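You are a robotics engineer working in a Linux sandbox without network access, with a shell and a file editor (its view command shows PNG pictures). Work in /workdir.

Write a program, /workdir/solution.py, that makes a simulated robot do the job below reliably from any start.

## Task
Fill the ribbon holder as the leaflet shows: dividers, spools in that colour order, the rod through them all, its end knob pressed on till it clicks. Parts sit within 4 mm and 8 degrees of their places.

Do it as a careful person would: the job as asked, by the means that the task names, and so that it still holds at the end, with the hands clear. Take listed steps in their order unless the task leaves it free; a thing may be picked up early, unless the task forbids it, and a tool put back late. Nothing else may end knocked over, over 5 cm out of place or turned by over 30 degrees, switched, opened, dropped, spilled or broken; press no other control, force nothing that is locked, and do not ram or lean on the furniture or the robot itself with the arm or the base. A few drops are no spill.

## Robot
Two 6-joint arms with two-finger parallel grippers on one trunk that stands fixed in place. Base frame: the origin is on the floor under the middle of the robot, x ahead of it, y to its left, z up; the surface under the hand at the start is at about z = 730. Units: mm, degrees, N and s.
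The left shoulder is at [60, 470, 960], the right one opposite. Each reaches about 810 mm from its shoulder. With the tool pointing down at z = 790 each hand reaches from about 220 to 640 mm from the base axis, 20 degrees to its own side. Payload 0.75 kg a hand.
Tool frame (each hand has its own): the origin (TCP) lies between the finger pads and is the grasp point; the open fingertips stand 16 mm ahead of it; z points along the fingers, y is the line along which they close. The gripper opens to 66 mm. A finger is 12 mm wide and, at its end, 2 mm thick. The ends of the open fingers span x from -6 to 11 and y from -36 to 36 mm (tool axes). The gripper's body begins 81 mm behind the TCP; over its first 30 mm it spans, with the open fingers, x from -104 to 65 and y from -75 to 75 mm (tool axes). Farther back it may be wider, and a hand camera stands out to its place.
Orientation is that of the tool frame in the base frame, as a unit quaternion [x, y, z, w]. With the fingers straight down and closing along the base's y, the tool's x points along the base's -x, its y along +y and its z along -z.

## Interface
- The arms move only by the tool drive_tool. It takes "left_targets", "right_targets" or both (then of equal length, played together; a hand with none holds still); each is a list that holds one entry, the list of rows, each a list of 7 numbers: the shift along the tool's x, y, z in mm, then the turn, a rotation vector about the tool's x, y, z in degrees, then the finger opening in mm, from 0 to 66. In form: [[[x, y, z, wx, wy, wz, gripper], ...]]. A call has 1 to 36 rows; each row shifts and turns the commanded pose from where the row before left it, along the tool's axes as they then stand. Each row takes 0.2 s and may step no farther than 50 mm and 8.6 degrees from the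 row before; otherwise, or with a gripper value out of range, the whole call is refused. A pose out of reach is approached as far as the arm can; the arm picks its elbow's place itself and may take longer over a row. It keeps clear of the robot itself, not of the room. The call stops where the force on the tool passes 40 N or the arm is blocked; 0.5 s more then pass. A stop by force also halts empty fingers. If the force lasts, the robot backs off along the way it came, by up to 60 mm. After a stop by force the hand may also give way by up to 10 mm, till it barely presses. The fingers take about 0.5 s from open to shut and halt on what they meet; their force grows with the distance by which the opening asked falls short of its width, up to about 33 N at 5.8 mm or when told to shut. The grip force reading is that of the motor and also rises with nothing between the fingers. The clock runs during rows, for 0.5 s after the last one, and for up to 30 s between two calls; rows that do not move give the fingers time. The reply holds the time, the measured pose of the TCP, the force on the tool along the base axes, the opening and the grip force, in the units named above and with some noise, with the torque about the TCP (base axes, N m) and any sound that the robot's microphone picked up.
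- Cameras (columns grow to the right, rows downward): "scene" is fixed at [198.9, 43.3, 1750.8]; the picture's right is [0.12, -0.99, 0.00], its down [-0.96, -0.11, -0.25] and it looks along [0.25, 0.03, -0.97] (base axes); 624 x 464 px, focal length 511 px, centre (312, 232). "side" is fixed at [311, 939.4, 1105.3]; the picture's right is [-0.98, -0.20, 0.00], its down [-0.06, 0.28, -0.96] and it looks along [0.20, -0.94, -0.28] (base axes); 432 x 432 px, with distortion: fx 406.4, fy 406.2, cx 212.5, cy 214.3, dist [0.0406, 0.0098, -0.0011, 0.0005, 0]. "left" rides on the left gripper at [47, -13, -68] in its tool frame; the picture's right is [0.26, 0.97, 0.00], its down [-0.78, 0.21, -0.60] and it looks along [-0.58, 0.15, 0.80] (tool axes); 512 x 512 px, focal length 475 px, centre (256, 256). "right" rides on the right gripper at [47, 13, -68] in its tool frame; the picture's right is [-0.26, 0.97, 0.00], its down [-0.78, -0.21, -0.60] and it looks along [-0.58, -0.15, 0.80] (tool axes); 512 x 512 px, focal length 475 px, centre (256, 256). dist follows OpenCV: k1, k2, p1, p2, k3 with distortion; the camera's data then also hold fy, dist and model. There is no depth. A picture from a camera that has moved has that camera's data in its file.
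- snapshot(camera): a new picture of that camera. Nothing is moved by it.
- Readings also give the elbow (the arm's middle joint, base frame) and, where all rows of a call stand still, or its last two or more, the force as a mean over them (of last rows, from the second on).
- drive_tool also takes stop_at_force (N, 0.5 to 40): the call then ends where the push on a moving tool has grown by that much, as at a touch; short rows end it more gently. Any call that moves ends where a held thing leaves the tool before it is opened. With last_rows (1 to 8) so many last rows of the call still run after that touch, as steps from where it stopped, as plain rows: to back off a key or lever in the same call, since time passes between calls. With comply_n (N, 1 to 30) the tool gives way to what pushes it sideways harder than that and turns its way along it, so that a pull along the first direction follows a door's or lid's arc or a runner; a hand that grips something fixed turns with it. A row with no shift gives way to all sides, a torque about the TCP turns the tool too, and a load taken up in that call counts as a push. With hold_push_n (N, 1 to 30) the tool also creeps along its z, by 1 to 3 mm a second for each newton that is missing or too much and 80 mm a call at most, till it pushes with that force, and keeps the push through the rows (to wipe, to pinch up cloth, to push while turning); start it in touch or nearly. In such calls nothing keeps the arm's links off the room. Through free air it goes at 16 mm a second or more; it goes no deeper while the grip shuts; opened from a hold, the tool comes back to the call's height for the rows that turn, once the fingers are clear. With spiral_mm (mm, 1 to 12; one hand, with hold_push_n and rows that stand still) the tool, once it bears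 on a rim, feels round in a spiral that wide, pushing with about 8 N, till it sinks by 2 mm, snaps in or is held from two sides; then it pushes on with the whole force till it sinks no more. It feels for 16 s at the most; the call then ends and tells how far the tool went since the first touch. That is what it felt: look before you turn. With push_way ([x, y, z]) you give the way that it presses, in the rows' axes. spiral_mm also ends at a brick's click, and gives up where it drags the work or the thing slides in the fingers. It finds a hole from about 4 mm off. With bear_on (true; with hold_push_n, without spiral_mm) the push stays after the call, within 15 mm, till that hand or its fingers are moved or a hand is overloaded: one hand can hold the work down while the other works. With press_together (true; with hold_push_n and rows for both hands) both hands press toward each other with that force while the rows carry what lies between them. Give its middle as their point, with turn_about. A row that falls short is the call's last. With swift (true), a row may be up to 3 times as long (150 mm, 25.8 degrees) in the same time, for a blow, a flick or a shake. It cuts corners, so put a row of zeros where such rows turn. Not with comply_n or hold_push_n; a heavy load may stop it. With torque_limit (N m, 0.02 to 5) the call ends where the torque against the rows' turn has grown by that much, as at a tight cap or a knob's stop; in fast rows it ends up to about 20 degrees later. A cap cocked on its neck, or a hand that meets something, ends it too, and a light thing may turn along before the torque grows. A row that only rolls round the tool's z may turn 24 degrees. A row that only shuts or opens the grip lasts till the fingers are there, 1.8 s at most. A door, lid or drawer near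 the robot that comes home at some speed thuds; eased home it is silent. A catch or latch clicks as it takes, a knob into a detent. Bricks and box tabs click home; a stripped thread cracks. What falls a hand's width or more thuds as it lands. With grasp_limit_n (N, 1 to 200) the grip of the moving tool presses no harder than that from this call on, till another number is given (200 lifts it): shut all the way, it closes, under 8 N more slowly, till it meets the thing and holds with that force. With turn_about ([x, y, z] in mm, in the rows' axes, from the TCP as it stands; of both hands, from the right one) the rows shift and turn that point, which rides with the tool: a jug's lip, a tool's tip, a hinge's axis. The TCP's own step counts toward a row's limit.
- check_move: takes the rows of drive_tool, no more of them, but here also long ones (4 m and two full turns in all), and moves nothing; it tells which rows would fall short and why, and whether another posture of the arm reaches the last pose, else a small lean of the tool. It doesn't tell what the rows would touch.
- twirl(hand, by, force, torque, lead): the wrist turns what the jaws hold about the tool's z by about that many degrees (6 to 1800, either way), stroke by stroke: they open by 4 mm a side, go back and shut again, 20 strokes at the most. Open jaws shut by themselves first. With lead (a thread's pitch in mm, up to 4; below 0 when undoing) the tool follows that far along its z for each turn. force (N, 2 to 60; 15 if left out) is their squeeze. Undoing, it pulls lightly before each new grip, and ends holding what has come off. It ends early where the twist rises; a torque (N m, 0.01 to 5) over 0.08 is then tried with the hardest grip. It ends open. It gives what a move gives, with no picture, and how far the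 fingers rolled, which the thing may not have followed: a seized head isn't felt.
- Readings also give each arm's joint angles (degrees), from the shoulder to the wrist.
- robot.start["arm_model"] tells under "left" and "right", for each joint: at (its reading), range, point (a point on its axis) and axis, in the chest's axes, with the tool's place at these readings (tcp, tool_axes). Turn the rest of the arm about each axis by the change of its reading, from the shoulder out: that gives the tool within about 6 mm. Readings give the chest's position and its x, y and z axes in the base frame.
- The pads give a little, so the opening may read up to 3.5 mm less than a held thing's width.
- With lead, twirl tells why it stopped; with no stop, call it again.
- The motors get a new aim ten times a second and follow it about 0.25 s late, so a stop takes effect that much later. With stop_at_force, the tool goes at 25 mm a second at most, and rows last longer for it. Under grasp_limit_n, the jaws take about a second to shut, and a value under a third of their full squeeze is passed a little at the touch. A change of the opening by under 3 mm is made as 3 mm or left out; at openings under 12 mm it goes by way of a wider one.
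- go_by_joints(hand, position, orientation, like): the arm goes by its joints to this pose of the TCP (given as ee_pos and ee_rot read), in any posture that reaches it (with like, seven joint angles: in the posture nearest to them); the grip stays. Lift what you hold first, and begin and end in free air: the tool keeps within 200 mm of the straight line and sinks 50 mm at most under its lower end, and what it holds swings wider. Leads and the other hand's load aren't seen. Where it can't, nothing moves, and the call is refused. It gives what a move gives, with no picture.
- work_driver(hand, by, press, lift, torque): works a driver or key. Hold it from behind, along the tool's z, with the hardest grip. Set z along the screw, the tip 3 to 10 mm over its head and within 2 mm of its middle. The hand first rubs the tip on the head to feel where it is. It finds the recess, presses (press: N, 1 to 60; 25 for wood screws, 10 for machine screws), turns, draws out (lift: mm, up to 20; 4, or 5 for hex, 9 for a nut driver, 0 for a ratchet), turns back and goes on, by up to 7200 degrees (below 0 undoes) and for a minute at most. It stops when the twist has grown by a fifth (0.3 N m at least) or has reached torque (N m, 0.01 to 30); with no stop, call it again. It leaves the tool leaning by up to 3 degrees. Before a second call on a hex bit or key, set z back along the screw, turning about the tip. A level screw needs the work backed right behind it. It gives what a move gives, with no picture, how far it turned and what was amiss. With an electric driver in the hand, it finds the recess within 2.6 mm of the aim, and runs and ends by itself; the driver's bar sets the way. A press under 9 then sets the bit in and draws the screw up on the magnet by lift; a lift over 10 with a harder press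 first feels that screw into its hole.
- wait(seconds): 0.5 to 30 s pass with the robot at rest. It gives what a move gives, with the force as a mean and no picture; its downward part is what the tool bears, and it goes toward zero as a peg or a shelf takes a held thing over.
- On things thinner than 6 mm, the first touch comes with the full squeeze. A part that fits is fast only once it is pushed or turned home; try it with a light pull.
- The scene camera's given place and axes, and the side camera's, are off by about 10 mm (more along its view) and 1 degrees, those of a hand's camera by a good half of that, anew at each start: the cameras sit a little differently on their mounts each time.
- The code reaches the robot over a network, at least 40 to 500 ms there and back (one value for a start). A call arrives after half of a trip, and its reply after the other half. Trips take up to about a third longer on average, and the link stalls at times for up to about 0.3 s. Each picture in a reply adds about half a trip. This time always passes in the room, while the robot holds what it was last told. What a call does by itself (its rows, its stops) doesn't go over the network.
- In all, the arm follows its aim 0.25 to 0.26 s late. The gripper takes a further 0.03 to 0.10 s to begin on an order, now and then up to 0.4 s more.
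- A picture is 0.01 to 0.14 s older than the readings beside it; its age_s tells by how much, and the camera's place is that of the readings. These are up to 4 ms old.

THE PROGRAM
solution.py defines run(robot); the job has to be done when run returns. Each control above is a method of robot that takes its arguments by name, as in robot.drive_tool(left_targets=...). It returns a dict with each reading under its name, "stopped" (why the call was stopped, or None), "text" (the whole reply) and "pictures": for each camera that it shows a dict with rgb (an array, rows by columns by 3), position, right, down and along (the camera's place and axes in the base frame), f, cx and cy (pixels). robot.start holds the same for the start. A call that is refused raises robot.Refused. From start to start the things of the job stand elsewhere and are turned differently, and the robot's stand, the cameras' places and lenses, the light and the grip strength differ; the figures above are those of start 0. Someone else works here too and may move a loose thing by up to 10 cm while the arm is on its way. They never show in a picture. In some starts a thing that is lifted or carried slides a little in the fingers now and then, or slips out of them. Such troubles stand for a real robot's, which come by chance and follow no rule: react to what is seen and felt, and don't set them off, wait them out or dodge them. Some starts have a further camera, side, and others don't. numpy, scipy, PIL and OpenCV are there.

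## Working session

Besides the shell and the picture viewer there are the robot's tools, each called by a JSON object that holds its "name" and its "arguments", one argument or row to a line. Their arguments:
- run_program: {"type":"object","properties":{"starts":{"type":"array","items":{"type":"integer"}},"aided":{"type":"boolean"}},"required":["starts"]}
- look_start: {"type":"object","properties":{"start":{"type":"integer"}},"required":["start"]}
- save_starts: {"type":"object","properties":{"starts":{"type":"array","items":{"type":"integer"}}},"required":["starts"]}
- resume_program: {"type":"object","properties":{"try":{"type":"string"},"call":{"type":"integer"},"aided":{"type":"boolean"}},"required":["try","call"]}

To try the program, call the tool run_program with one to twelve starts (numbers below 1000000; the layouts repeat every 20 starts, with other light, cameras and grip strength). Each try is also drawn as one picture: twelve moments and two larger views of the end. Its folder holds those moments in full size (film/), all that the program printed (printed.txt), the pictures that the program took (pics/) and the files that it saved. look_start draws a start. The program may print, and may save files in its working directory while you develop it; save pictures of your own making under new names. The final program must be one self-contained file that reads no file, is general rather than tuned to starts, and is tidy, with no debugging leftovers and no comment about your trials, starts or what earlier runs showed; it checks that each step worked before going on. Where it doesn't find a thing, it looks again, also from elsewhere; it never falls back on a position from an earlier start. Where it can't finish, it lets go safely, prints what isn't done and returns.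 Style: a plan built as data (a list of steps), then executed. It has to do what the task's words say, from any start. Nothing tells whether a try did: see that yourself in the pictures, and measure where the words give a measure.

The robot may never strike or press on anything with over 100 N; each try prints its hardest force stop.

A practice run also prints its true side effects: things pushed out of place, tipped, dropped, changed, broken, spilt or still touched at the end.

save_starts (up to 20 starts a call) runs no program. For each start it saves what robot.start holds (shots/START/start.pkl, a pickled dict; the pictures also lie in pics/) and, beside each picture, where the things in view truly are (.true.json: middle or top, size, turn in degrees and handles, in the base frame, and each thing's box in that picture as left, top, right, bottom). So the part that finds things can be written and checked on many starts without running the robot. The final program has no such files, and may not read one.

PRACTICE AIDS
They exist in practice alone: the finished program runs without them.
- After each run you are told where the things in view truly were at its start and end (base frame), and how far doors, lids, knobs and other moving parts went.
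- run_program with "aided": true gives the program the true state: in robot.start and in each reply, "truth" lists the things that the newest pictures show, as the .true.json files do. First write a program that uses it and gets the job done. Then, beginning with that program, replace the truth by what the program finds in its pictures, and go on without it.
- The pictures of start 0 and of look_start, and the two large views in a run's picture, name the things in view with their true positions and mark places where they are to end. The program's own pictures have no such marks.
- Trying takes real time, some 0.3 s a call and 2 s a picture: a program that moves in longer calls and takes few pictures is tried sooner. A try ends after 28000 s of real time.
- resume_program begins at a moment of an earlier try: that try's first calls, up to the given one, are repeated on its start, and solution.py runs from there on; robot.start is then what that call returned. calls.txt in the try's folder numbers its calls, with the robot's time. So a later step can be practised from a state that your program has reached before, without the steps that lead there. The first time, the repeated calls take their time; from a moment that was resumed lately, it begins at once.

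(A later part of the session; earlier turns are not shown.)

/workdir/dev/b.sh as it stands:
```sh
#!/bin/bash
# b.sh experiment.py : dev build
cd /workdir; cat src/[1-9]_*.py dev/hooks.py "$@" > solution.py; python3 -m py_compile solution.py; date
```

{"name": "run_program", "arguments": {
  "starts": [300,301,302,303,304,305,306,307,308,309,310,311],
  "aided": false
}}

```text
start 300: the program ran to its end; ended at 1005 s after 677 calls; force stops 0; side effects: none; picture: runs/066_start300/film.png
truly, at the start (base frame, mm): ribbon spool middle [380.0, -25.0, 765.0], turned 0.0 degrees; ribbon spool middle [380.0, -181.0, 765.0], turned 0.0 degrees; ribbon spool middle [380.0, -129.0, 765.0], turned 0.0 degrees; ribbon spool middle [380.0, 27.0, 765.0], turned 0.0 degrees; ribbon spool middle [380.0, -77.0, 765.0], turned 0.0 degrees; divider middle [530.0, -68.0, 759.0], turned -90.0 degrees; divider middle [530.0, -108.0, 759.0], turned -90.0 degrees; divider middle [530.0, -148.0, 759.0], turned -90.0 degrees; divider middle [530.0, -188.0, 759.0], turned -90.0 degrees; spool rod middle [360.0, 324.0, 757.0], turned -179.0 degrees; end knob middle [346.0, 133.0, 748.0], turned 7.0 degrees; ribbon work board middle [450.0, 122.0, 744.0], turned -90.0 degrees; ribbon holder middle [490.0, 122.0, 767.0], turned -90.0 degrees
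truly, at the end (base frame, mm): ribbon spool middle [492.0, 177.0, 775.0], turned 179.0 degrees; ribbon spool middle [492.0, 149.0, 775.0], turned 0.0 degrees; ribbon spool middle [493.0, 120.0, 775.0], turned 0.0 degrees; ribbon spool middle [495.0, 91.0, 775.0], turned -1.0 degrees; ribbon spool middle [493.0, 65.0, 775.0], turned 179.0 degrees; divider middle [495.0, 162.0, 769.0], turned -90.0 degrees; divider middle [494.0, 134.0, 769.0], turned -91.0 degrees; divider middle [494.0, 107.0, 769.0], turned -91.0 degrees; divider middle [494.0, 79.0, 769.0], turned -91.0 degrees; spool rod middle [493.0, 124.0, 774.0], turned -164.0 degrees; end knob middle [493.0, 35.0, 774.0], turned 180.0 degrees; leaf pane middle [446.0, 608.0, 739.0], turned 0.0 degrees; leaf pane middle [552.0, 596.0, 739.0], turned 144.0 degrees; leaf pane middle [545.0, 674.0, 739.0], turned 38.0 degrees
The ribbon holder is filled.

start 301: the program ran to its end; ended at 972 s after 641 calls; force stops 0; side effects: none; picture: runs/066_start301/film.png
truly, at the start (base frame, mm): ribbon spool middle [330.0, 25.0, 765.0], turned 0.0 degrees; ribbon spool middle [330.0, -131.0, 765.0], turned 0.0 degrees; ribbon spool middle [330.0, -79.0, 765.0], turned 0.0 degrees; ribbon spool middle [330.0, 77.0, 765.0], turned 0.0 degrees; ribbon spool middle [330.0, -27.0, 765.0], turned 0.0 degrees; divider middle [480.0, -18.0, 759.0], turned -90.0 degrees; divider middle [480.0, -58.0, 759.0], turned -90.0 degrees; divider middle [480.0, -98.0, 759.0], turned -90.0 degrees; divider middle [480.0, -138.0, 759.0], turned -90.0 degrees; spool rod middle [310.0, 374.0, 757.0], turned -179.0 degrees; end knob middle [325.0, 231.0, 748.0], turned 84.0 degrees; ribbon holder middle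 [440.0, 172.0, 767.0], turned -90.0 degrees; ribbon work board middle [400.0, 172.0, 744.0], turned -90.0 degrees
truly, at the end (base frame, mm): ribbon spool middle [446.0, 232.0, 775.0], turned -179.0 degrees; ribbon spool middle [446.0, 204.0, 775.0], turned -180.0 degrees; ribbon spool middle [446.0, 177.0, 775.0], turned -180.0 degrees; ribbon spool middle [446.0, 148.0, 775.0], turned 0.0 degrees; ribbon spool middle [446.0, 119.0, 775.0], turned 180.0 degrees; divider middle [445.0, 218.0, 769.0], turned -90.0 degrees; divider middle [445.0, 190.0, 769.0], turned -90.0 degrees; divider middle [444.0, 162.0, 769.0], turned -90.0 degrees; divider middle [445.0, 134.0, 769.0], turned 90.0 degrees; spool rod middle [443.0, 180.0, 774.0], turned -164.0 degrees; end knob middle [443.0, 90.0, 774.0], turned 180.0 degrees; leaf pane middle [396.0, 658.0, 739.0], turned 0.0 degrees; leaf pane middle [393.0, 742.0, 739.0], turned -94.0 degrees; leaf pane middle [501.0, 647.0, 739.0], turned 144.0 degrees; ribbon holder middle [444.0, 176.0, 767.0], turned -90.0 degrees; ribbon work board middle [400.0, 172.0, 744.0], turned -90.0 degrees
The ribbon holder is filled.

start 302: the program ran to its end; ended at 1097 s after 661 calls; force stops 0; side effects: none; picture: runs/066_start302/film.png
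truly, at the start (base frame, mm): ribbon spool middle [380.0, -25.0, 765.0], turned 0.0 degrees; ribbon spool middle [380.0, -181.0, 765.0], turned 0.0 degrees; ribbon spool middle [380.0, -129.0, 765.0], turned 0.0 degrees; ribbon spool middle [380.0, 27.0, 765.0], turned 0.0 degrees; ribbon spool middle [380.0, -77.0, 765.0], turned 0.0 degrees; divider middle [530.0, -68.0, 759.0], turned -90.0 degrees; divider middle [530.0, -108.0, 759.0], turned -90.0 degrees; divider middle [530.0, -148.0, 759.0], turned -90.0 degrees; divider middle [530.0, -188.0, 759.0], turned -90.0 degrees; spool rod middle [360.0, 324.0, 757.0], turned -179.0 degrees; end knob middle [407.0, 85.0, 748.0], turned 68.0 degrees; ribbon work board middle [450.0, 122.0, 744.0], turned -90.0 degrees; ribbon holder middle [490.0, 122.0, 767.0], turned -90.0 degrees
truly, at the end (base frame, mm): ribbon spool middle [493.0, 179.0, 775.0], turned 178.0 degrees; ribbon spool middle [493.0, 151.0, 775.0], turned -2.0 degrees; ribbon spool middle [495.0, 123.0, 775.0], turned -1.0 degrees; ribbon spool middle [496.0, 96.0, 775.0], turned 178.0 degrees; ribbon spool middle [492.0, 67.0, 775.0], turned 177.0 degrees; divider middle [495.0, 165.0, 769.0], turned -92.0 degrees; divider middle [494.0, 137.0, 769.0], turned -92.0 degrees; divider middle [494.0, 109.0, 769.0], turned -92.0 degrees; divider middle [492.0, 81.0, 769.0], turned -92.0 degrees; spool rod middle [493.0, 128.0, 774.0], turned -165.0 degrees; end knob middle [491.0, 38.0, 774.0], turned -180.0 degrees; leaf pane middle [446.0, 608.0, 739.0], turned 0.0 degrees; leaf pane middle [444.0, 692.0, 739.0], turned -94.0 degrees; leaf pane middle [552.0, 596.0, 739.0], turned 144.0 degrees; leaf pane middle [545.0, 674.0, 739.0], turned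 38.0 degrees
The ribbon holder is filled.

start 303: the program ran to its end; ended at 1074 s after 701 calls; force stops 0; side effects: none; picture: runs/066_start303/film.png
truly, at the start (base frame, mm): ribbon spool middle [330.0, -125.0, 765.0], turned 0.0 degrees; ribbon spool middle [330.0, -281.0, 765.0], turned 0.0 degrees; ribbon spool middle [330.0, -229.0, 765.0], turned 0.0 degrees; ribbon spool middle [330.0, -73.0, 765.0], turned 0.0 degrees; ribbon spool middle [330.0, -177.0, 765.0], turned 0.0 degrees; divider middle [480.0, -168.0, 759.0], turned -90.0 degrees; divider middle [480.0, -208.0, 759.0], turned -90.0 degrees; divider middle [480.0, -248.0, 759.0], turned -90.0 degrees; divider middle [480.0, -288.0, 759.0], turned -90.0 degrees; spool rod middle [310.0, 224.0, 757.0], turned -179.0 degrees; end knob middle [354.0, -19.0, 748.0], turned -73.0 degrees; ribbon holder middle [440.0, 22.0, 767.0], turned -90.0 degrees; ribbon work board middle [400.0, 22.0, 744.0], turned -90.0 degrees; ribbon holder leaflet middle [738.0, 3.0, 863.0], turned -103.0 degrees
truly, at the end (base frame, mm): ribbon spool middle [447.0, 74.0, 775.0], turned -2.0 degrees; ribbon spool middle [445.0, 43.0, 775.0], turned -2.0 degrees; ribbon spool middle [443.0, 16.0, 775.0], turned -1.0 degrees; ribbon spool middle [444.0, -12.0, 775.0], turned -2.0 degrees; ribbon spool middle [441.0, -39.0, 775.0], turned -3.0 degrees; divider middle [445.0, 58.0, 769.0], turned -92.0 degrees; divider middle [444.0, 30.0, 769.0], turned -92.0 degrees; divider middle [442.0, 1.0, 769.0], turned -92.0 degrees; divider middle [441.0, -26.0, 769.0], turned -92.0 degrees; spool rod middle [444.0, 20.0, 774.0], turned -2.0 degrees; end knob middle [440.0, -69.0, 774.0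], turned 178.0 degrees; leaf pane middle [396.0, 508.0, 739.0], turned 0.0 degrees; leaf pane middle [502.0, 496.0, 739.0], turned 144.0 degrees
The ribbon holder is filled.

start 304: the program ran to its end; ended at 1123 s after 679 calls; force stops 0; side effects: none; picture: runs/066_start304/film.png
truly, at the start (base frame, mm): ribbon spool middle [430.0, -25.0, 765.0], turned 0.0 degrees; ribbon spool middle [430.0, -181.0, 765.0], turned 0.0 degrees; ribbon spool middle [430.0, -129.0, 765.0], turned 0.0 degrees; ribbon spool middle [430.0, 27.0, 765.0], turned 0.0 degrees; ribbon spool middle [430.0, -77.0, 765.0], turned 0.0 degrees; divider middle [580.0, -68.0, 759.0], turned -90.0 degrees; divider middle [580.0, -108.0, 759.0], turned -90.0 degrees; divider middle [580.0, -148.0, 759.0], turned -90.0 degrees; divider middle [580.0, -188.0, 759.0], turned -90.0 degrees; spool rod middle [410.0, 324.0, 757.0], turned -179.0 degrees; end knob middle [432.0, 172.0, 748.0], turned -152.0 degrees; ribbon work board middle [500.0, 122.0, 744.0], turned -90.0 degrees; ribbon holder middle [540.0, 122.0, 767.0], turned -90.0 degrees
truly, at the end (base frame, mm): ribbon spool middle [545.0, 182.0, 775.0], turned 177.0 degrees; ribbon spool middle [545.0, 153.0, 775.0], turned -2.0 degrees; ribbon spool middle [543.0, 126.0, 775.0], turned -3.0 degrees; ribbon spool middle [543.0, 96.0, 775.0], turned -2.0 degrees; ribbon spool middle [538.0, 70.0, 775.0], turned 176.0 degrees; divider middle [545.0, 168.0, 769.0], turned -93.0 degrees; divider middle [543.0, 140.0, 769.0], turned -93.0 degrees; divider middle [543.0, 111.0, 769.0], turned -93.0 degrees; divider middle [541.0, 84.0, 769.0], turned -93.0 degrees; spool rod middle [543.0, 129.0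, 774.0], turned -167.0 degrees; end knob middle [538.0, 40.0, 774.0], turned -3.0 degrees; leaf pane middle [496.0, 608.0, 739.0], turned 0.0 degrees; leaf pane middle [494.0, 692.0, 739.0], turned -94.0 degrees; leaf pane middle [602.0, 596.0, 739.0], turned 144.0 degrees; leaf pane middle [595.0, 674.0, 739.0], turned 38.0 degrees
The ribbon holder is filled.

start 305: the program ran to its end; ended at 986 s after 596 calls; force stops 0; side effects: none; picture: runs/066_start305/film.png
truly, at the start (base frame, mm): ribbon spool middle [330.0, -25.0, 765.0], turned 0.0 degrees; ribbon spool middle [330.0, -181.0, 765.0], turned 0.0 degrees; ribbon spool middle [330.0, -129.0, 765.0], turned 0.0 degrees; ribbon spool middle [330.0, 27.0, 765.0], turned 0.0 degrees; ribbon spool middle [330.0, -77.0, 765.0], turned 0.0 degrees; divider middle [480.0, -68.0, 759.0], turned -90.0 degrees; divider middle [480.0, -108.0, 759.0], turned -90.0 degrees; divider middle [480.0, -148.0, 759.0], turned -90.0 degrees; divider middle [480.0, -188.0, 759.0], turned -90.0 degrees; spool rod middle [310.0, 324.0, 757.0], turned -179.0 degrees; end knob middle [384.0, 14.0, 749.0], turned 179.0 degrees; ribbon work board middle [400.0, 122.0, 744.0], turned -90.0 degrees; ribbon holder middle [440.0, 122.0, 767.0], turned -90.0 degrees
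truly, at the end (base frame, mm): ribbon spool middle [442.0, 175.0, 775.0], turned 178.0 degrees; ribbon spool middle [441.0, 146.0, 775.0], turned 177.0 degrees; ribbon spool middle [438.0, 118.0, 775.0], turned -2.0 degrees; ribbon spool middle [438.0, 90.0, 775.0], turned -2.0 degrees; ribbon spool middle [435.0, 62.0, 775.0], turned 178.0 degrees; divider middle [442.0, 160.0, 769.0], turned -92.0 degrees; divider middle [441.0, 132.0, 769.0], turned 88.0 degrees; divider middle [440.0, 104.0, 769.0], turned 88.0 degrees; divider middle [439.0, 76.0, 769.0], turned 88.0 degrees; spool rod middle [441.0, 122.0, 774.0], turned -166.0 degrees; end knob middle [437.0, 33.0, 774.0], turned -2.0 degrees
The ribbon holder is filled.

start 306: the program ran to its end; ended at 926 s after 512 calls; force stops 0; side effects: none; picture: runs/066_start306/film.png
truly, at the start (base frame, mm): ribbon spool middle [380.0, -75.0, 765.0], turned 0.0 degrees; ribbon spool middle [380.0, -231.0, 765.0], turned 0.0 degrees; ribbon spool middle [380.0, -179.0, 765.0], turned 0.0 degrees; ribbon spool middle [380.0, -23.0, 765.0], turned 0.0 degrees; ribbon spool middle [380.0, -127.0, 765.0], turned 0.0 degrees; divider middle [530.0, -118.0, 759.0], turned -90.0 degrees; divider middle [530.0, -158.0, 759.0], turned -90.0 degrees; divider middle [530.0, -198.0, 759.0], turned -90.0 degrees; divider middle [530.0, -238.0, 759.0], turned -90.0 degrees; spool rod middle [360.0, 274.0, 757.0], turned -179.0 degrees; end knob middle [350.0, 47.0, 748.0], turned 53.0 degrees; ribbon holder middle [490.0, 72.0, 767.0], turned -90.0 degrees; ribbon work board middle [450.0, 72.0, 744.0], turned -90.0 degrees
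truly, at the end (base frame, mm): ribbon spool middle [495.0, 132.0, 775.0], turned -180.0 degrees; ribbon spool middle [496.0, 103.0, 775.0], turned -3.0 degrees; ribbon spool middle [496.0, 77.0, 775.0], turned -2.0 degrees; ribbon spool middle [494.0, 48.0, 775.0], turned 177.0 degrees; ribbon spool middle [495.0, 20.0, 775.0], turned -2.0 degrees; divider middle [496.0, 118.0, 769.0], turned -92.0 degrees; divider middle [495.0, 89.0, 769.0], turned -92.0 degrees; divider middle [495.0, 61.0, 769.0], turned -92.0 degrees; divider middle [493.0, 34.0, 769.0], turned -92.0 degrees; spool rod middle [494.0, 80.0, 774.0], turned -166.0 degrees; end knob middle [492.0, -10.0, 774.0], turned 178.0 degrees; leaf pane middle [446.0, 558.0, 739.0], turned 0.0 degrees; leaf pane middle [443.0, 642.0, 739.0], turned -94.0 degrees; leaf pane middle [551.0, 547.0, 739.0], turned 144.0 degrees; leaf pane middle [545.0, 624.0, 739.0], turned 38.0 degrees
The ribbon holder is filled.

start 307: the program ran to its end; ended at 986 s after 583 calls; force stops 0; side effects: none; picture: runs/066_start307/film.png
truly, at the start (base frame, mm): ribbon spool middle [380.0, -25.0, 765.0], turned 0.0 degrees; ribbon spool middle [380.0, -181.0, 765.0], turned 0.0 degrees; ribbon spool middle [380.0, -129.0, 765.0], turned 0.0 degrees; ribbon spool middle [380.0, 27.0, 765.0], turned 0.0 degrees; ribbon spool middle [380.0, -77.0, 765.0], turned 0.0 degrees; divider middle [530.0, -68.0, 759.0], turned -90.0 degrees; divider middle [530.0, -108.0, 759.0], turned -90.0 degrees; divider middle [530.0, -148.0, 759.0], turned -90.0 degrees; divider middle [530.0, -188.0, 759.0], turned -90.0 degrees; spool rod middle [360.0, 324.0, 757.0], turned -179.0 degrees; end knob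 middle [374.0, 146.0, 748.0], turned 87.0 degrees; ribbon work board middle [450.0, 122.0, 744.0], turned -90.0 degrees; ribbon holder middle [490.0, 122.0, 767.0], turned -90.0 degrees
truly, at the end (base frame, mm): ribbon spool middle [488.0, 178.0, 775.0], turned 178.0 degrees; ribbon spool middle [489.0, 152.0, 775.0], turned -1.0 degrees; ribbon spool middle [488.0, 123.0, 775.0], turned -2.0 degrees; ribbon spool middle [487.0, 95.0, 775.0], turned -2.0 degrees; ribbon spool middle [486.0, 66.0, 775.0], turned 178.0 degrees; divider middle [490.0, 165.0, 769.0], turned -92.0 degrees; divider middle [489.0, 137.0, 769.0], turned -91.0 degrees; divider middle [489.0, 109.0, 769.0], turned -92.0 degrees; divider middle [488.0, 81.0, 769.0], turned -91.0 degrees; spool rod middle [489.0, 127.0, 774.0], turned -165.0 degrees; end knob middle [487.0, 37.0, 774.0], turned -1.0 degrees
Trying to lay the orange spool in its bay: the orange spool slipped out of the fingers.
The ribbon holder is filled.

start 308: the program ran to its end; ended at 1020 s after 644 calls; force stops 0; side effects: none; picture: runs/066_start308/film.png
truly, at the start (base frame, mm): ribbon spool middle [330.0, -25.0, 765.0], turned 0.0 degrees; ribbon spool middle [330.0, -181.0, 765.0], turned 0.0 degrees; ribbon spool middle [330.0, -129.0, 765.0], turned 0.0 degrees; ribbon spool middle [330.0, 27.0, 765.0], turned 0.0 degrees; ribbon spool middle [330.0, -77.0, 765.0], turned 0.0 degrees; divider middle [480.0, -68.0, 759.0], turned -90.0 degrees; divider middle [480.0, -108.0, 759.0], turned -90.0 degrees; divider middle [480.0, -148.0, 759.0], turned -90.0 degrees; divider middle [480.0, -188.0, 759.0], turned -90.0 degrees; spool rod middle [310.0, 324.0, 757.0],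 turned -179.0 degrees; end knob middle [364.0, 163.0, 748.0], turned 170.0 degrees; ribbon holder middle [440.0, 122.0, 767.0], turned -90.0 degrees; ribbon work board middle [400.0, 122.0, 744.0], turned -90.0 degrees; ribbon holder leaflet middle [728.0, 123.0, 863.0], turned -98.0 degrees
truly, at the end (base frame, mm): ribbon spool middle [436.0, 172.0, 775.0], turned -180.0 degrees; ribbon spool middle [440.0, 144.0, 775.0], turned -1.0 degrees; ribbon spool middle [438.0, 116.0, 775.0], turned -1.0 degrees; ribbon spool middle [440.0, 89.0, 775.0], turned 0.0 degrees; ribbon spool middle [437.0, 61.0, 775.0], turned 180.0 degrees; divider middle [439.0, 158.0, 769.0], turned -90.0 degrees; divider middle [439.0, 130.0, 769.0], turned 90.0 degrees; divider middle [439.0, 103.0, 769.0], turned 90.0 degrees; divider middle [440.0, 74.0, 769.0], turned 90.0 degrees; spool rod middle [439.0, 121.0, 774.0], turned -164.0 degrees; end knob middle [439.0, 31.0, 774.0], turned 0.0 degrees; leaf pane middle [501.0, 597.0, 739.0], turned 144.0 degrees; leaf pane middle [494.0, 674.0, 739.0], turned 38.0 degrees; leaf pane middle [621.0, 612.0, 740.0], turned 86.0 degrees
Trying to press the knob on till it clicks: the knob is not where it was expected.
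The ribbon holder is filled.

start 309: the program ran to its end; ended at 918 s after 571 calls; force stops 0; side effects: none; picture: runs/066_start309/film.png
truly, at the start (base frame, mm): ribbon spool middle [330.0, 25.0, 765.0], turned 0.0 degrees; ribbon spool middle [330.0, -131.0, 765.0], turned 0.0 degrees; ribbon spool middle [330.0, -79.0, 765.0], turned 0.0 degrees; ribbon spool middle [330.0, 77.0, 765.0], turned 0.0 degrees; ribbon spool middle [330.0, -27.0, 765.0], turned 0.0 degrees; divider middle [480.0, -18.0, 759.0], turned -90.0 degrees; divider middle [480.0, -58.0, 759.0], turned -90.0 degrees; divider middle [480.0, -98.0, 759.0], turned -90.0 degrees; divider middle [480.0, -138.0, 759.0], turned -90.0 degrees; spool rod middle [310.0, 374.0, 757.0], turned -179.0 degrees; end knob middle [333.0, 235.0, 748.0], turned 75.0 degrees; ribbon holder middle [440.0, 172.0, 767.0], turned -90.0 degrees; ribbon work board middle [400.0, 172.0, 744.0], turned -90.0 degrees; ribbon holder leaflet middle [733.0, 229.0, 863.0], turned -98.0 degrees
truly, at the end (base frame, mm): ribbon spool middle [441.0, 232.0, 775.0], turned -179.0 degrees; ribbon spool middle [440.0, 204.0, 775.0], turned 180.0 degrees; ribbon spool middle [438.0, 176.0, 775.0], turned -180.0 degrees; ribbon spool middle [438.0, 146.0, 775.0], turned 0.0 degrees; ribbon spool middle [442.0, 118.0, 775.0], turned -179.0 degrees; divider middle [439.0, 217.0, 769.0], turned -90.0 degrees; divider middle [439.0, 189.0, 769.0], turned -89.0 degrees; divider middle [439.0, 161.0, 769.0], turned -89.0 degrees; divider middle [439.0, 133.0, 769.0], turned 91.0 degrees; spool rod middle [439.0, 179.0, 774.0], turned -163.0 degrees; end knob middle [440.0, 89.0, 774.0], turned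 1.0 degrees; leaf pane middle [396.0, 658.0, 739.0], turned 0.0 degrees; leaf pane middle [502.0, 646.0, 739.0], turned 144.0 degrees; ribbon holder middle [439.0, 175.0, 767.0], turned -89.0 degrees; ribbon work board middle [400.0, 172.0, 744.0], turned -90.0 degrees
The ribbon holder is filled.

start 310: the program ran to its end; ended at 764 s after 485 calls; force stops 0; side effects: none; picture: runs/066_start310/film.png
truly, at the start (base frame, mm): ribbon spool middle [330.0, -175.0, 765.0], turned 0.0 degrees; ribbon spool middle [330.0, -331.0, 765.0], turned 0.0 degrees; ribbon spool middle [330.0, -279.0, 765.0], turned 0.0 degrees; ribbon spool middle [330.0, -123.0, 765.0], turned 0.0 degrees; ribbon spool middle [330.0, -227.0, 765.0], turned 0.0 degrees; divider middle [480.0, -218.0, 759.0], turned -90.0 degrees; divider middle [480.0, -258.0, 759.0], turned -90.0 degrees; divider middle [480.0, -298.0, 759.0], turned -90.0 degrees; divider middle [480.0, -338.0, 759.0], turned -90.0 degrees; spool rod middle [310.0, 174.0, 757.0], turned -179.0 degrees; end knob middle [348.0, -66.0, 748.0], turned 163.0 degrees; ribbon work board middle [400.0, -28.0, 744.0], turned -90.0 degrees; ribbon holder middle [440.0, -28.0, 767.0], turned -90.0 degrees
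truly, at the end (base frame, mm): ribbon spool middle [440.0, 18.0, 775.0], turned -2.0 degrees; ribbon spool middle [438.0, -8.0, 775.0], turned -1.0 degrees; ribbon spool middle [437.0, -36.0, 775.0], turned -1.0 degrees; ribbon spool middle [436.0, -65.0, 775.0], turned -1.0 degrees; ribbon spool middle [433.0, -94.0, 775.0], turned -1.0 degrees; divider middle [437.0, 5.0, 769.0], turned -91.0 degrees; divider middle [437.0, -23.0, 769.0], turned -91.0 degrees; divider middle [436.0, -51.0, 769.0], turned -91.0 degrees; divider middle [435.0, -79.0, 769.0], turned -91.0 degrees; spool rod middle [435.0, -34.0, 774.0], turned -165.0 degrees; end knob middle [434.0, -123.0, 774.0], turned 179.0 degrees; leaf pane middle [394.0, 542.0, 739.0], turned -94.0 degrees; leaf pane middle [396.0, 458.0, 739.0], turned 0.0 degrees; leaf pane middle [495.0, 524.0, 739.0], turned 38.0 degrees; leaf pane middle [502.0, 446.0, 739.0], turned 144.0 degrees; leaf frame middle [510.0, 708.0, 736.0], turned -90.0 degrees
Trying to press the knob on till it clicks: the knob is not where it was expected.
The ribbon holder is filled.

start 311: the program ran to its end; ended at 818 s after 546 calls; force stops 0; side effects: none; picture: runs/066_start311/film.png
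truly, at the start (base frame, mm): ribbon spool middle [380.0, -75.0, 765.0], turned 0.0 degrees; ribbon spool middle [380.0, -231.0, 765.0], turned 0.0 degrees; ribbon spool middle [380.0, -179.0, 765.0], turned 0.0 degrees; ribbon spool middle [380.0, -23.0, 765.0], turned 0.0 degrees; ribbon spool middle [380.0, -127.0, 765.0], turned 0.0 degrees; divider middle [530.0, -118.0, 759.0], turned -90.0 degrees; divider middle [530.0, -158.0, 759.0], turned -90.0 degrees; divider middle [530.0, -198.0, 759.0], turned -90.0 degrees; divider middle [530.0, -238.0, 759.0], turned -90.0 degrees; spool rod middle [360.0, 274.0, 757.0], turned -179.0 degrees; end knob middle [416.0, 110.0, 749.0], turned 37.0 degrees; ribbon holder middle [490.0, 72.0, 767.0], turned -90.0 degrees; ribbon work board middle [450.0, 72.0, 744.0], turned -90.0 degrees
truly, at the end (base frame, mm): ribbon spool middle [487.0, 130.0, 775.0], turned 180.0 degrees; ribbon spool middle [489.0, 103.0, 775.0], turned 0.0 degrees; ribbon spool middle [492.0, 74.0, 775.0], turned 0.0 degrees; ribbon spool middle [492.0, 45.0, 775.0], turned 180.0 degrees; ribbon spool middle [492.0, 19.0, 775.0], turned 0.0 degrees; divider middle [489.0, 116.0, 769.0], turned -90.0 degrees; divider middle [489.0, 88.0, 769.0], turned -90.0 degrees; divider middle [489.0, 60.0, 769.0], turned -90.0 degrees; divider middle [490.0, 33.0, 769.0], turned -90.0 degrees; spool rod middle [489.0, 78.0, 774.0], turned -167.0 degrees; end knob middle [489.0, -12.0, 774.0], turned -180.0 degrees; leaf pane middle [446.0, 558.0, 739.0], turned 0.0 degrees; leaf pane middle [444.0, 642.0, 739.0], turned -94.0 degrees; leaf pane middle [552.0, 546.0, 739.0], turned 144.0 degrees; leaf pane middle [545.0, 624.0, 739.0], turned 38.0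 degrees
The ribbon holder is filled.
```

View /workdir/runs/066_start310/film.png

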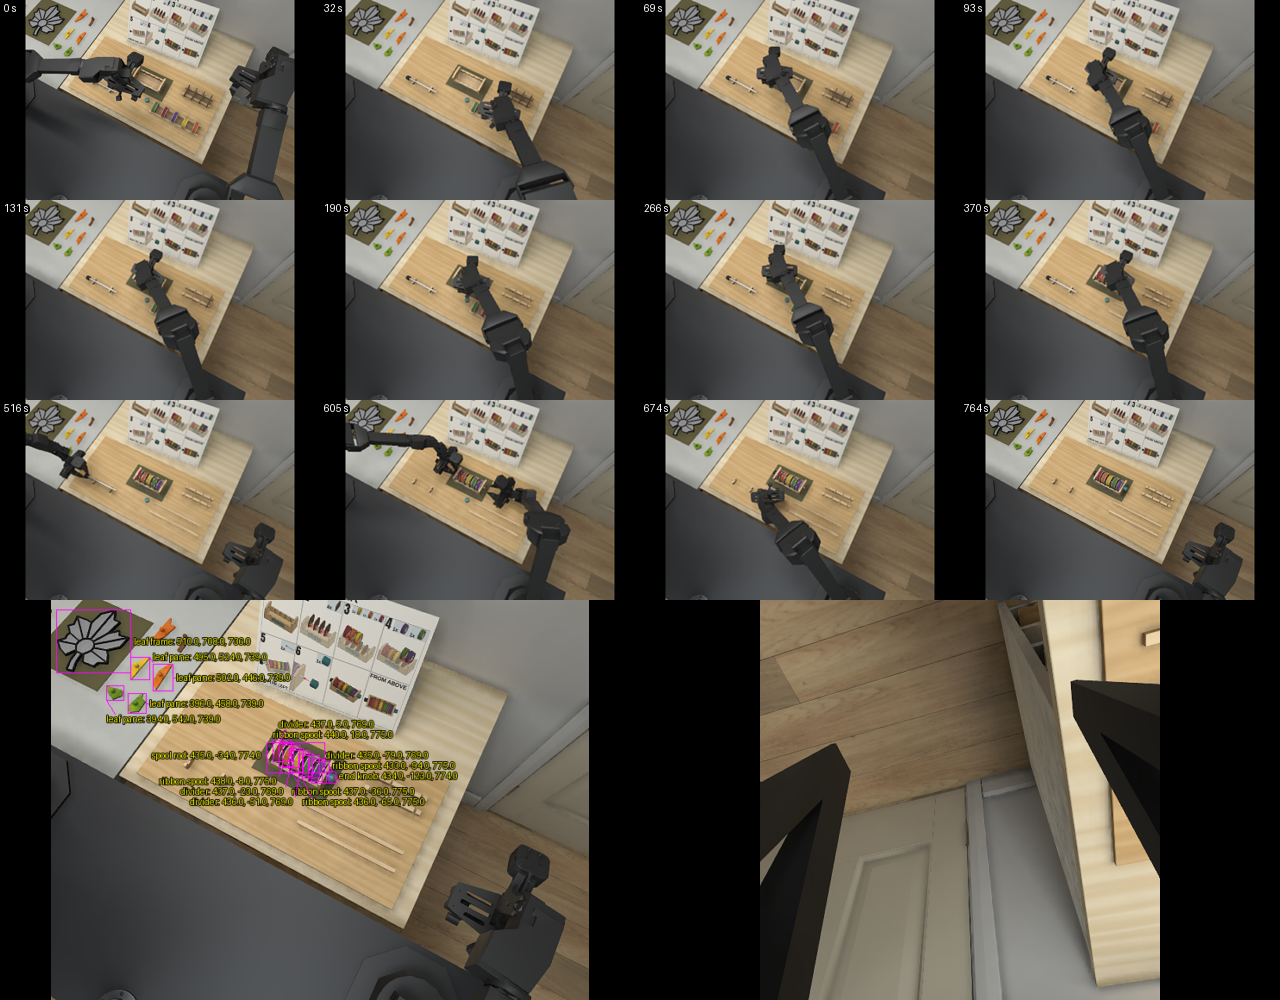

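```bash
cd /workdir; ls runs/066_start310 runs/066_start310/film; cp solution.py final_066.py; cat runs/066_start310/printed.txt; tail -5 runs/066_start310/calls.txt
```

```text
runs/066_start310:
calls.txt
film
film.png
pics
printed.txt
solution.py

runs/066_start310/film:
00_0s.png
01_32s.png
02_69s.png
03_93s.png
04_131s.png
05_190s.png
06_266s.png
07_370s.png
08_516s.png
09_605s.png
10_674s.png
11_764s.png
Trying to press the knob on till it clicks: the knob is not where it was expected.
The ribbon holder is filled.
481 757.3 s drive_tool
482 757.4 s snapshot
483 758.0 s snapshot
484 762.8 s drive_tool
485 763.7 s go_by_joints
```

```bash
cd /workdir && cat dev/off.py | head -40; grep -h "VERDICT div" runs/05[4-9]_*/dev.txt runs/06[0-5]_*/dev.txt | awk '{print $7}' | sort -n | uniq -c | tr '\n' ';'; echo; grep "VERDICT div" runs/05[4-9]_*/dev.txt runs/06[0-5]_*/dev.txt | awk '$7>=3.5' | sed -E 's/ tilts.*//' | cut -c1-220
```

```text
# off.py : offline job from a checkpoint
import sys,glob,pickle,time
exec(''.join(open(f).read() for f in sorted(glob.glob('/workdir/src/[1-9]_*.py'))+['/workdir/dev/hooks.py']))
def say(*a): pass
class R: 
    class Refused(Exception): pass
def offline(path): return restore(R(),'/workdir/runs/'+path)
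      2 1.6;      1 2.0;      1 2.1;      1 2.3;      2 2.4;      2 2.5;      3 2.7;      4 2.8;      3 2.9;      1 3.0;      2 3.1;      3 3.2;      5 3.3;      3 3.4;      2 3.5;      1 3.6;      1 3.7;      1 41.3;      1 54.3;      1 58.5;      1 62.9;      1 236.0;      1 253.7;      1 254.7;      1 255.0;      1 257.9;      1 258.7;      1 258.8;      1 295.6;
runs/058_start202/dev.txt:[c559 t924] VERDICT div 1.0 spool 3.6 spool y [ 0.5 -1.5 -0.5 -1.6 -0.4] x [-1.   2.3 -0.3  2.1 -3.5] rod [ -1.2   3.5 774. ] knob [ -1.2 -86.5 774. ]
runs/062_start223/dev.txt:[c535 t785] VERDICT div 0.5 spool 3.7 spool y [ 1.  -1.1 -0.1  1.7 -0.3] x [-1.8 -1.8 -2.  -3.2 -3.2] rod [ -0.3   4.  774. ] knob [ -0.3 -85.2 774. ]
runs/063_start240/dev.txt:[c288 t492] VERDICT div 20.7 spool 257.9 spool y [248.1 250.2 249.3 249.5 249.3] x [-64.4 -62.5 -59.4 -56.3 -57.3] rod [-202.6  438.4  757. ] knob [-202.6  246.9  748. ]
runs/063_start241/dev.txt:[c286 t496] VERDICT div 21.0 spool 258.8 spool y [255.6 252.7 252.9 258.1 255.9] x [ -8.5 -10.8 -14.7 -18.1 -17.2] rod [-121.9  467.3  757. ] knob [-121.9  323.5  748. ]
runs/063_start243/dev.txt:[c600 t1991] VERDICT div 22.2 spool 295.6 spool y [249.9 225.6 227.5 228.5  51.7] x [  16.8    8.3    0.6   -7.4 -290.4] rod [-86.7 475.1 757. ] knob [-86.7 228.1 748. ]
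runs/063_start244/dev.txt:[c295 t510] VERDICT div 21.6 spool 255.0 spool y [251.  250.5 251.9 250.6 254.7] x [  1.    2.9  -1.9  -9.2 -11.7] rod [-103.5  471.7  757. ] knob [-103.5  318.1  748. ]
runs/063_start245/dev.txt:[c293 t492] VERDICT div 23.5 spool 253.7 spool y [249.3 250.9 250.7 250.3 253.5] x [34.8 24.4 17.7 11.9  8.1] rod [-60.4 479.1 757. ] knob [-60.4 160.4 749. ]
runs/063_start246/dev.txt:[c557 t1584] VERDICT div 20.5 spool 236.0 spool y [230.  220.  217.9 217.  131.4] x [ -52.6  -51.   -51.6  -49.4 -152.5] rod [-189.7  444.1  757. ] knob [-189.7  216.9  748. ]
runs/063_start250/dev.txt:[c257 t473] VERDICT div 21.8 spool 258.7 spool y [257.1 254.3 257.8 256.5 258.4] x [ 11.1   1.2  -3.7  -4.3 -12.5] rod [-97.2 473.  757. ] knob [-97.2 230.  748. ]
runs/063_start252/dev.txt:[c289 t565] VERDICT div 28.7 spool 254.7 spool y [238.9 243.  247.6 247.8 248.8] x [86.1 75.9 59.4 50.7 40.2] rod [ 21.8 482.4 757. ] knob [ 21.8 375.8 748. ]
runs/064_start260/dev.txt:[c1113 t2794] VERDICT div 40.2 spool 54.3 spool y [-27.3 -11.7  -0.3  14.2  22.5] x [-46.9 -22.8  -1.4  24.4  45.2] rod [ -4.3   2.6 774. ] knob [  -4.3 -202.5  748. ]
runs/064_start263/dev.txt:[c651 t1395] VERDICT div 43.0 spool 58.5 spool y [-30.5 -13.9   2.7  16.6  27.4] x [-49.9 -23.1  -0.9  24.5  49.4] rod [ -3.6   1.8 774. ] knob [ -3.6 -97.  748. ]
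runs/064_start264/dev.txt:[c720 t1568] VERDICT div 45.5 spool 62.9 spool y [-34.2 -15.5   0.9  15.1  31. ] x [ 52.7  25.1  -0.4 -26.  -50.2] rod [ -3.6  -1.7 774. ] knob [  -3.6 -122.5  748. ]
runs/064_start265/dev.txt:[c717 t1288] VERDICT div 0.9 spool 3.5 spool y [-0.3  1.7 -0.3 -0.3  0.8] x [ 2.9  0.6  2.2  0.9 -3.4] rod [  0.3   3.7 774. ] knob [  0.3 -85.3 774. ]
runs/064_start272/dev.txt:[c962 t2479] VERDICT div 29.8 spool 41.3 spool y [-13.4  -9.   -1.8   8.6  15.7] x [ 35.6  18.6   2.8 -19.6 -38.2] rod [ -2.1  -2.8 774. ] knob [  -2.1 -136.7  748. ]
runs/065_start284/dev.txt:[c790 t1310] VERDICT div 1.4 spool 3.5 spool y [-0.8  1.3  0.2  0.1  0. ] x [-1.5  0.7 -1.  -1.8 -3.5] rod [ -0.1   3.2 774. ] knob [ -0.1 -85.8 774. ]
```

```bash
cd /workdir && for d in runs/058_start20[0-9] runs/062_start22[0-9] runs/062_start23*; do echo "== $d"; grep -E "INSPECT|NIP|VERDICT" $d/dev.txt | sed -E 's/ tilts.*//; s/ rod \[.*//; s/^\[c[0-9]+ t[0-9]+\] //; s/ +/ /g; s/\] \[ ?[0-9]+\. .*$/]/' | cut -c1-150; done 2>/dev/null | head -120
```

```text
== runs/058_start200
INSPECT [-3.9 -1.6 0.9] [ 2.7 -1.7 0.8] [-0.4 -1.9 1.2] [-1.1 -0.8 0.3] [-3. 1.9 1.4] [83.6 73.5 83.7 63.6 97.7 94.3 85.6 90. 95.8 0. 0. ]
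NIP red -3.9 -1.6
NIP orange 2.7 -1.7
NIP yellow -0.4 -1.9
NIP purple -3.0 1.9
NIP yellow 2.1 -2.5
INSPECT [-2.7 -1.7 1.2] [ 0.8 -1.3 1.1] [-1.5 -0.3 0.5] [-3.5 -1. 0.8] [-0.8 -0.8 0.1] [77.3 96. 61.7 78.5 83.5 84.1 93.1 96.6 91. 42.1 0. ]
NIP red -2.7 -1.7
VERDICT div 1.3 spool 2.9 spool y [ 0.6 -0.4 0.5 -1.6 -0.6] x [ 2.7 2.4 -1. -2.3 -1.7]
== runs/058_start201
INSPECT [ 1.2 -0.9 0.5] [-3.7 0.8 0.4] [-3.7 -1.9 0.3] [-4. -0.3 0.3] [ 2.6 -0.1 0.2] [81.3 95.9 80.4 62.8 93.5 91.9 87.1 91.7 92.2 0. 0. ]
NIP yellow -3.7 -1.9
INSPECT [ 0.7 -0.6 0.6] [-3.5 -0.3 0.3] [-0.1 -0.1 0.7]
NIP green 1.0 -2.1
NIP purple 1.5 -2.8
VERDICT div 0.7 spool 2.0 spool y [-1.4 -0.4 -0.5 -0.6 0.2] x [ 1.2 -0.9 -0. -0.2 1.7]
== runs/058_start202
INSPECT [-3.5 0.8 0.3] [ 1.8 -2.2 1. ] [-0.7 -0.3 0.9] [ 2.7 -0.1 0.2] [-2.9 0.5 0.3] [87.3 90. 67.6 64.1 91.9 80.7 91.5 94.5 91.8 0. 68.1]
NIP orange 1.8 -2.2
INSPECT [-3.5 0.7 0.2] [ 1.5 -0.8 0.4] [-0.1 -0.5 0.8] [ 1.9 -1. 0.2] [-2.8 0.3 0.4] [ 84.7 89.1 60.4 70.9 78.2 92.6 80.6 84.7 90.9 55.6 100. ]
VERDICT div 1.0 spool 3.6 spool y [ 0.5 -1.5 -0.5 -1.6 -0.4] x [-1. 2.3 -0.3 2.1 -3.5]
== runs/058_start203
INSPECT [-4. 0.9 1.1] [-0.2 -1.2 0.8] [ 2.4 -1.2 0.5] [-3.6 2.4 0.4] [-2.4 0. 0.1] [66.6 80.8 51.2 92.2 92.3 90.8 90.9 85.9 92. 0. 74.7]
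NIP green -3.6 2.4
NIP green 1.3 1.7
INSPECT [-3.9 0.8 0.9] [-0. -1.2 0.8] [ 1.5 -2.2 0.6] [ 1.6 -0.2 0.4] [-2.4 -0.1 0.4] [74.8 75.8 71.3 76.5 92.7 91.2 88.4 84.9 92.7 5.9 25. ]
NIP yellow 1.5 -2.2
VERDICT div 0.9 spool 3.3 spool y [ 0.2 -1.8 -1.8 -0.8 -0.8] x [-2.2 2.8 -0.2 1.8 -2.2]
== runs/058_start204
INSPECT [-2.7 -1.1 0.9] [2.3 0.4 0.3] [0.4 0.6 0.8] [-1.4 1.9 1.4] [-1.2 0. 0. ] [83.6 87.8 76.5 81.1 77.2 90.1 94.1 89.8 92.1 0. 0. ]
NIP green -1.4 1.9
INSPECT [-1.3 -0.5 0.7] [0.8 0.4 0.6] [-1.1 1. 1. ] [-0. -0.7 0.4] [-0.8 -0.1 0.2] [ 90.6 75.7 76.9 80.5 85.3 87.7 91.1 94.4 92. 23.8 100. ]
VERDICT div 1.2 spool 1.6 spool y [-0.9 0.2 1. -1.1 -0.2] x [-0.6 1.5 -0.3 0. -0.8]
== runs/058_start205
INSPECT [ 2.9 -0.1 0.5] [ 1.5 -1.9 0.7] [-0.1 -0.5 0.9] [-0.8 -0.6 0.4] [-3.7 0.5 0.3] [67.6 73.7 66.9 76.5 91.7 93.7 86.6 79.3 94.2 0. 0. ]
NIP orange 1.5 -1.9
NIP orange 0.4 -2.6
NIP orange 0.1 -1.7
INSPECT [1.3 0.1 0.5] [-2.9 -0.5 0.9] [-1.4 -1. 0.5] [-1.5 -0.8 0.5] [-2.2 0.1 0.5] [ 75.8 91.7 78. 72.7 82.8 85.8 91. 90.8 85.1 21.5 100. ]
VERDICT div 1.0 spool 2.9 spool y [ 0.7 -0.5 -0.6 -0.6 0.3] x [ 1.8 -1.5 -1. -1.4 -2.9]
== runs/058_start206
INSPECT [-4. 1. 0.2] [-0.3 0.7 0.6] [0.3 0. 0.9] [2.7 0.3 0.3] [2.7 2.6 0.3] [77.8 67.1 64.4 78.6 97.8 93.7 86.3 86.6 94.2 0. 0. ]
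NIP purple 2.7 2.6
NIP purple 1.9 -2.3
NIP purple 0.8 -2.2
INSPECT [0.8 0. 0.3] [1.5 0.7 0.4] [-0. 0. 0.9] [-1.4 0.6 0.2] [-1.6 1.1 0.3] [85.8 72.7 73.3 67.8 88.5 92.4 84.4 84.1 89.7 60.4 66.7]
VERDICT div 0.6 spool 2.7 spool y [0.2 1.2 0.1 0.9 0.9] x [ 1.9 2.4 1. -1.5 -0.9]
== runs/058_start207
INSPECT [-4.1 -0.9 1.2] [2.4 0.4 0.8] [ 0.8 -1.1 0.8]
INSPECT [-3.6 -0.6 1.2] [-0.8 0.8 0.8] [-2. -2.9 0.5] [-3.7 -2.4 0.6] [-2.8 -2.8 0.2] [ 80.5 82.8 79.5 72.4 82.6 91.9 92. 94.8 88.3 100. 100. ]
NIP yellow -2.0 -2.9
NIP green -3.7 -2.4
NIP purple -2.8 -2.8
NIP green -2.1 -2.4
VERDICT div 0.7 spool 2.9 spool y [-1.4 1.6 0.3 0.4 -0.2] x [-2.1 -0.2 0.5 2.9 1.4]
== runs/058_start208
INSPECT [2.7 0.5 0.6] [-3.4 1.2 -0. ] [0.3 1.7 1.6] [0.2 1.1 0.2] [-3.2 1.7 0.3] [81.9 87. 72. 80.4 91.4 82.2 88. 89.2 95.4 0. 72.7]
NIP yellow 0.3 1.7
NIP purple -3.2 1.7
INSPECT [0.1 0. 0.7] [-0.6 1.5 0.3] [ 1.3 -0.5 1. ] [0.6 1. 0.5] [0.7 0.4 0.5] [ 80.3 71.8 68.5 78.2 87.4 93.9 84.9 82.4 92.8 75. 100. ]
VERDICT div 0.6 spool 2.5 spool y [ 1. 2. -0. 1. -0.] x [ 0.3 -1.3 2. 0.4 0.8]
== runs/058_start209
INSPECT [ 2.2 -0.1 0.3] [ 2.1 -2.1 0.9] [-1. -0.3 0.1] [-3.7 -0.1 0.6] [2.6 0.1 0.4] [82.1 90.2 69.9 66. 95.3 81.7 81.1 85.8 92.3 0. 0. ]
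NIP orange 2.1 -2.1
NIP orange -4.1 -2.3
NIP orange -0.2 -2.0
INSPECT [1.8 0.2 0.5] [-3.5 0.5 0.4] [ 0.7 -0.1 0.4] [-1.1 0. 0.6] [2.4 0.4 0.5] [ 76.5 84.4 69.9 70.8 92.2 88.9 80.9 94.1 95.3 21.4 100. ]
VERDICT div 0.9 spool 3.0 spool y [-0. 0. 1. 0. -0.1] x [ 1.5 -1.1 0.3 -0.4 3. ]
== runs/062_start220
INSPECT [-2. -2.6 0.6] [ 1.9 -0.3 0.7] [1.1 0.6 0.9] [-0.7 -1.2 -0.3] [-4.3 1.8 0.7] [68.5 90. 81.4 72.5 88.4 84.7 92.5 92.2 96.1 0. 0. ]
NIP red -2.0 -2.6
NIP purple -4.3 1.8
INSPECT [ 0.9 -1.3 0.3] [ 1.3 -0.5 0.7] [0.3 0.9 1.1] [-1.1 -1. 0.2] [ 0.7 -0.1 0.7] [87.2 90.8 81.4 78.5 85.3 89.8 93. 97.4 94.2 43.1 0. ]
VERDICT div 0.5 spool 2.3 spool y [-1. -1. 1. -1. 0.] x [ 1. 2. 1. -2. 1.]
== runs/062_start221
INSPECT [0.2 0.2 0.5] [-1.5 -0.4 0.4] [-4.1 -1.3 1.1] [ 0.8 -1.2 0.8] [2.6 0.1 0.6] [93.1 94.4 79.3 84.1 95. 96.5 94.1 96.9 94.1 0. 0. ]
INSPECT [1.3 0.1 0.4] [-0.9 -0.5 0.5] [-2.8 -1.6 1. ] [ 1.4 -1.2 0.7] [ 2.6 -0. 0.6] [94.4 92.4 83.7 87.5 96.6 93. 90.8 97.3 96.5 93. 0. ]
VERDICT div 0.9 spool 3.3 spool y [ 0. -1. -2. -1. 0.] x [ 2.2 0.2 -1.8 2.2 3.2]
== runs/062_start222
INSPECT [-4.3 -0.9 1.8] [-1.1 -1.8 0.7] [-1.4 1. 1.4] [1.1 1.6 0.5] [-4.4 0.6 1.2] [69.7 64.8 57.7 91.1 90. 92.3 84.1 86.6 90. 0. 67.5]
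NIP orange -1.1 -1.8
INSPECT [-2.8 -2.6 1.6] [-0.7 -1.2 1. ] [-3.9 1. 1. ] [1.3 1.5 0.4] [-3.9 0.1 1.2] [58.5 60.7 54. 93.8 72.7 92.5 89.2 93. 91. 16.7 0. ]
NIP red -2.8 -2.6
VERDICT div 1.1 spool 3.1 spool y [ 0. -1. 1. 1.9 0. ] x [ 0.3 1.6 -1. 2.4 -2.3]
== runs/062_start223
INSPECT [2.1 2.6 0.5] [2.9 2.6 0.3] [1.7 1.7 0.8] [-3.7 1.5 0.3] [-4.1 0.6 1.4] [75.4 75.1 57.7 89.9 90.6 95.6 90.6 87. 93.8 0. 73.1]
NIP red 2.1 2.6
NIP orange 2.9 2.6
NIP yellow 1.7 1.7
INSPECT [-3.8 -2.1 0.9] [-1.8 -0.9 0.7] [-3.7 -0.8 0.4] [-3.7 1.2 0.8] [-4. -0.3 1.3] [65.4 90.9 51. 89.8 97.1 92. 93.3 97.4 92.6 45.5 0. ]
NIP red -3.8 -2.1
VERDICT div 0.5 spool 3.7 spool y [ 1. -1.1 -0.1 1.7 -0.3] x [-1.8 -1.8 -2. -3.2 -3.2]
== runs/062_start224
INSPECT [-3.8 1. 0.6] [ 2.3 -2. 1.1] [ 1.7 -1.1 1.1] [-0.6 -1.3 0.4] [-2.9 0.5 0.4]
NIP orange 2.3 -2.0
NIP orange -1.4 2.5
INSPECT [-3.7 -0.6 0.9] [-1.6 -0.5 1. ] [ 0.7 -1.1 1. ] [-1. -1.3 0.5] [-2.7 0.3 0.6] [ 78.8 75.6 75.7 71.6 85.1 88.2 92.8 93.3 89.1 75. 100. ]
VERDICT div 0.8 spool 2.1 spool y [-0. -0. -0.9 -1. -0.1] x [-2. -0.8 1.5 -0.2 -2. ]
== runs/062_start225
INSPECT [ 2.6 -1.6 0.2] [-4. -1. 1.] [-4.1 -0. 1.3] [-0.4 -0.6 0.7] [-4.1 0.5 0.9] [87.3 59.1 73.9 79.9 91.3 99.4 96.4 81.9 92.5 0. 0. ]
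INSPECT [ 0. -1.6 0.3] [-1. -2.1 1.2] [-4. -1.2 1.2] [-1.9 -0.7 0.6] [-3.6 -0. 0.8]
NIP red 0.0 -1.6
NIP orange -1.0 -2.1
VERDICT div 0.8 spool 3.3 spool y [-0.9 -1.1 -1.1 -1. -0.1] x [ 2.3 -3.1 -2.5 -1.9 -3.3]
== runs/062_start226
INSPECT [-3.1 -3.1 0.5] [-3.9 -3. 0.9] [-0.6 -0.5 0.6] [-4. 1.9 0.7] [ 2.6 -0.3 0.4] [53.2 74.8 72.9 69.4 92. 98.3 89.4 87.8 90. 0. 0. ]
NIP red -3.1 -3.1
NIP orange -3.9 -3.0
NIP green -4.0 1.9
NIP orange 1.8 -2.5
INSPECT [-1.5 -0.4 0.6] [-1.2 0.7 1. ] [-2.3 -0.4 0.8] [-1.4 -1.1 0.3]
VERDICT div 1.0 spool 2.4 spool y [-0.7 1.3 -0.7 -0.7 -0.8] x [-0.6 0.1 -2.3 -1.6 1.1]
== runs/062_start227
INSPECT [-3.7 0.7 0.9] [1.5 0.9 0.5] [-1.5 -1.3 0.9] [-0.7 -0.4 0.1] [-1.6 1.7 0.2] [84.7 77.8 73.7 63.7 93.5 96.2 84.7 85.7 93.4 0. 0. ]
NIP purple -1.6 1.7
INSPECT [-3.8 0.7 1. ] [1.6 1. 0.4] [-1.8 -1.3 0.9] [-0.5 -0.5 0.3] [ 2.6 -1.7 -0.3] [85.5 80.6 72.3 77. 93.5 97.2 86. 86.1 96.4 0. 0. ]
NIP purple 2.6 -1.7
INSPECT [-3.9 0.6 1.1] [1.4 0.8 0.5] [-1.6 -1.3 1. ] [-0.7 -0.5 0.4] [-1.5 -1.5 0.4] [ 88.1 95.8 81.7 81. 93.5 97.2 86.1 95.2 91.7 95. 100. ]
VERDICT div 0.6 spool 3.1 spool y [ 1. 1. -1. 0. -1.] x [-2.9 1.8 -1.5 -0.8 -2.1]
```

```bash
cd /workdir && dev/b.sh dev/full.py
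```

```text
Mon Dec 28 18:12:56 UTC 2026
```

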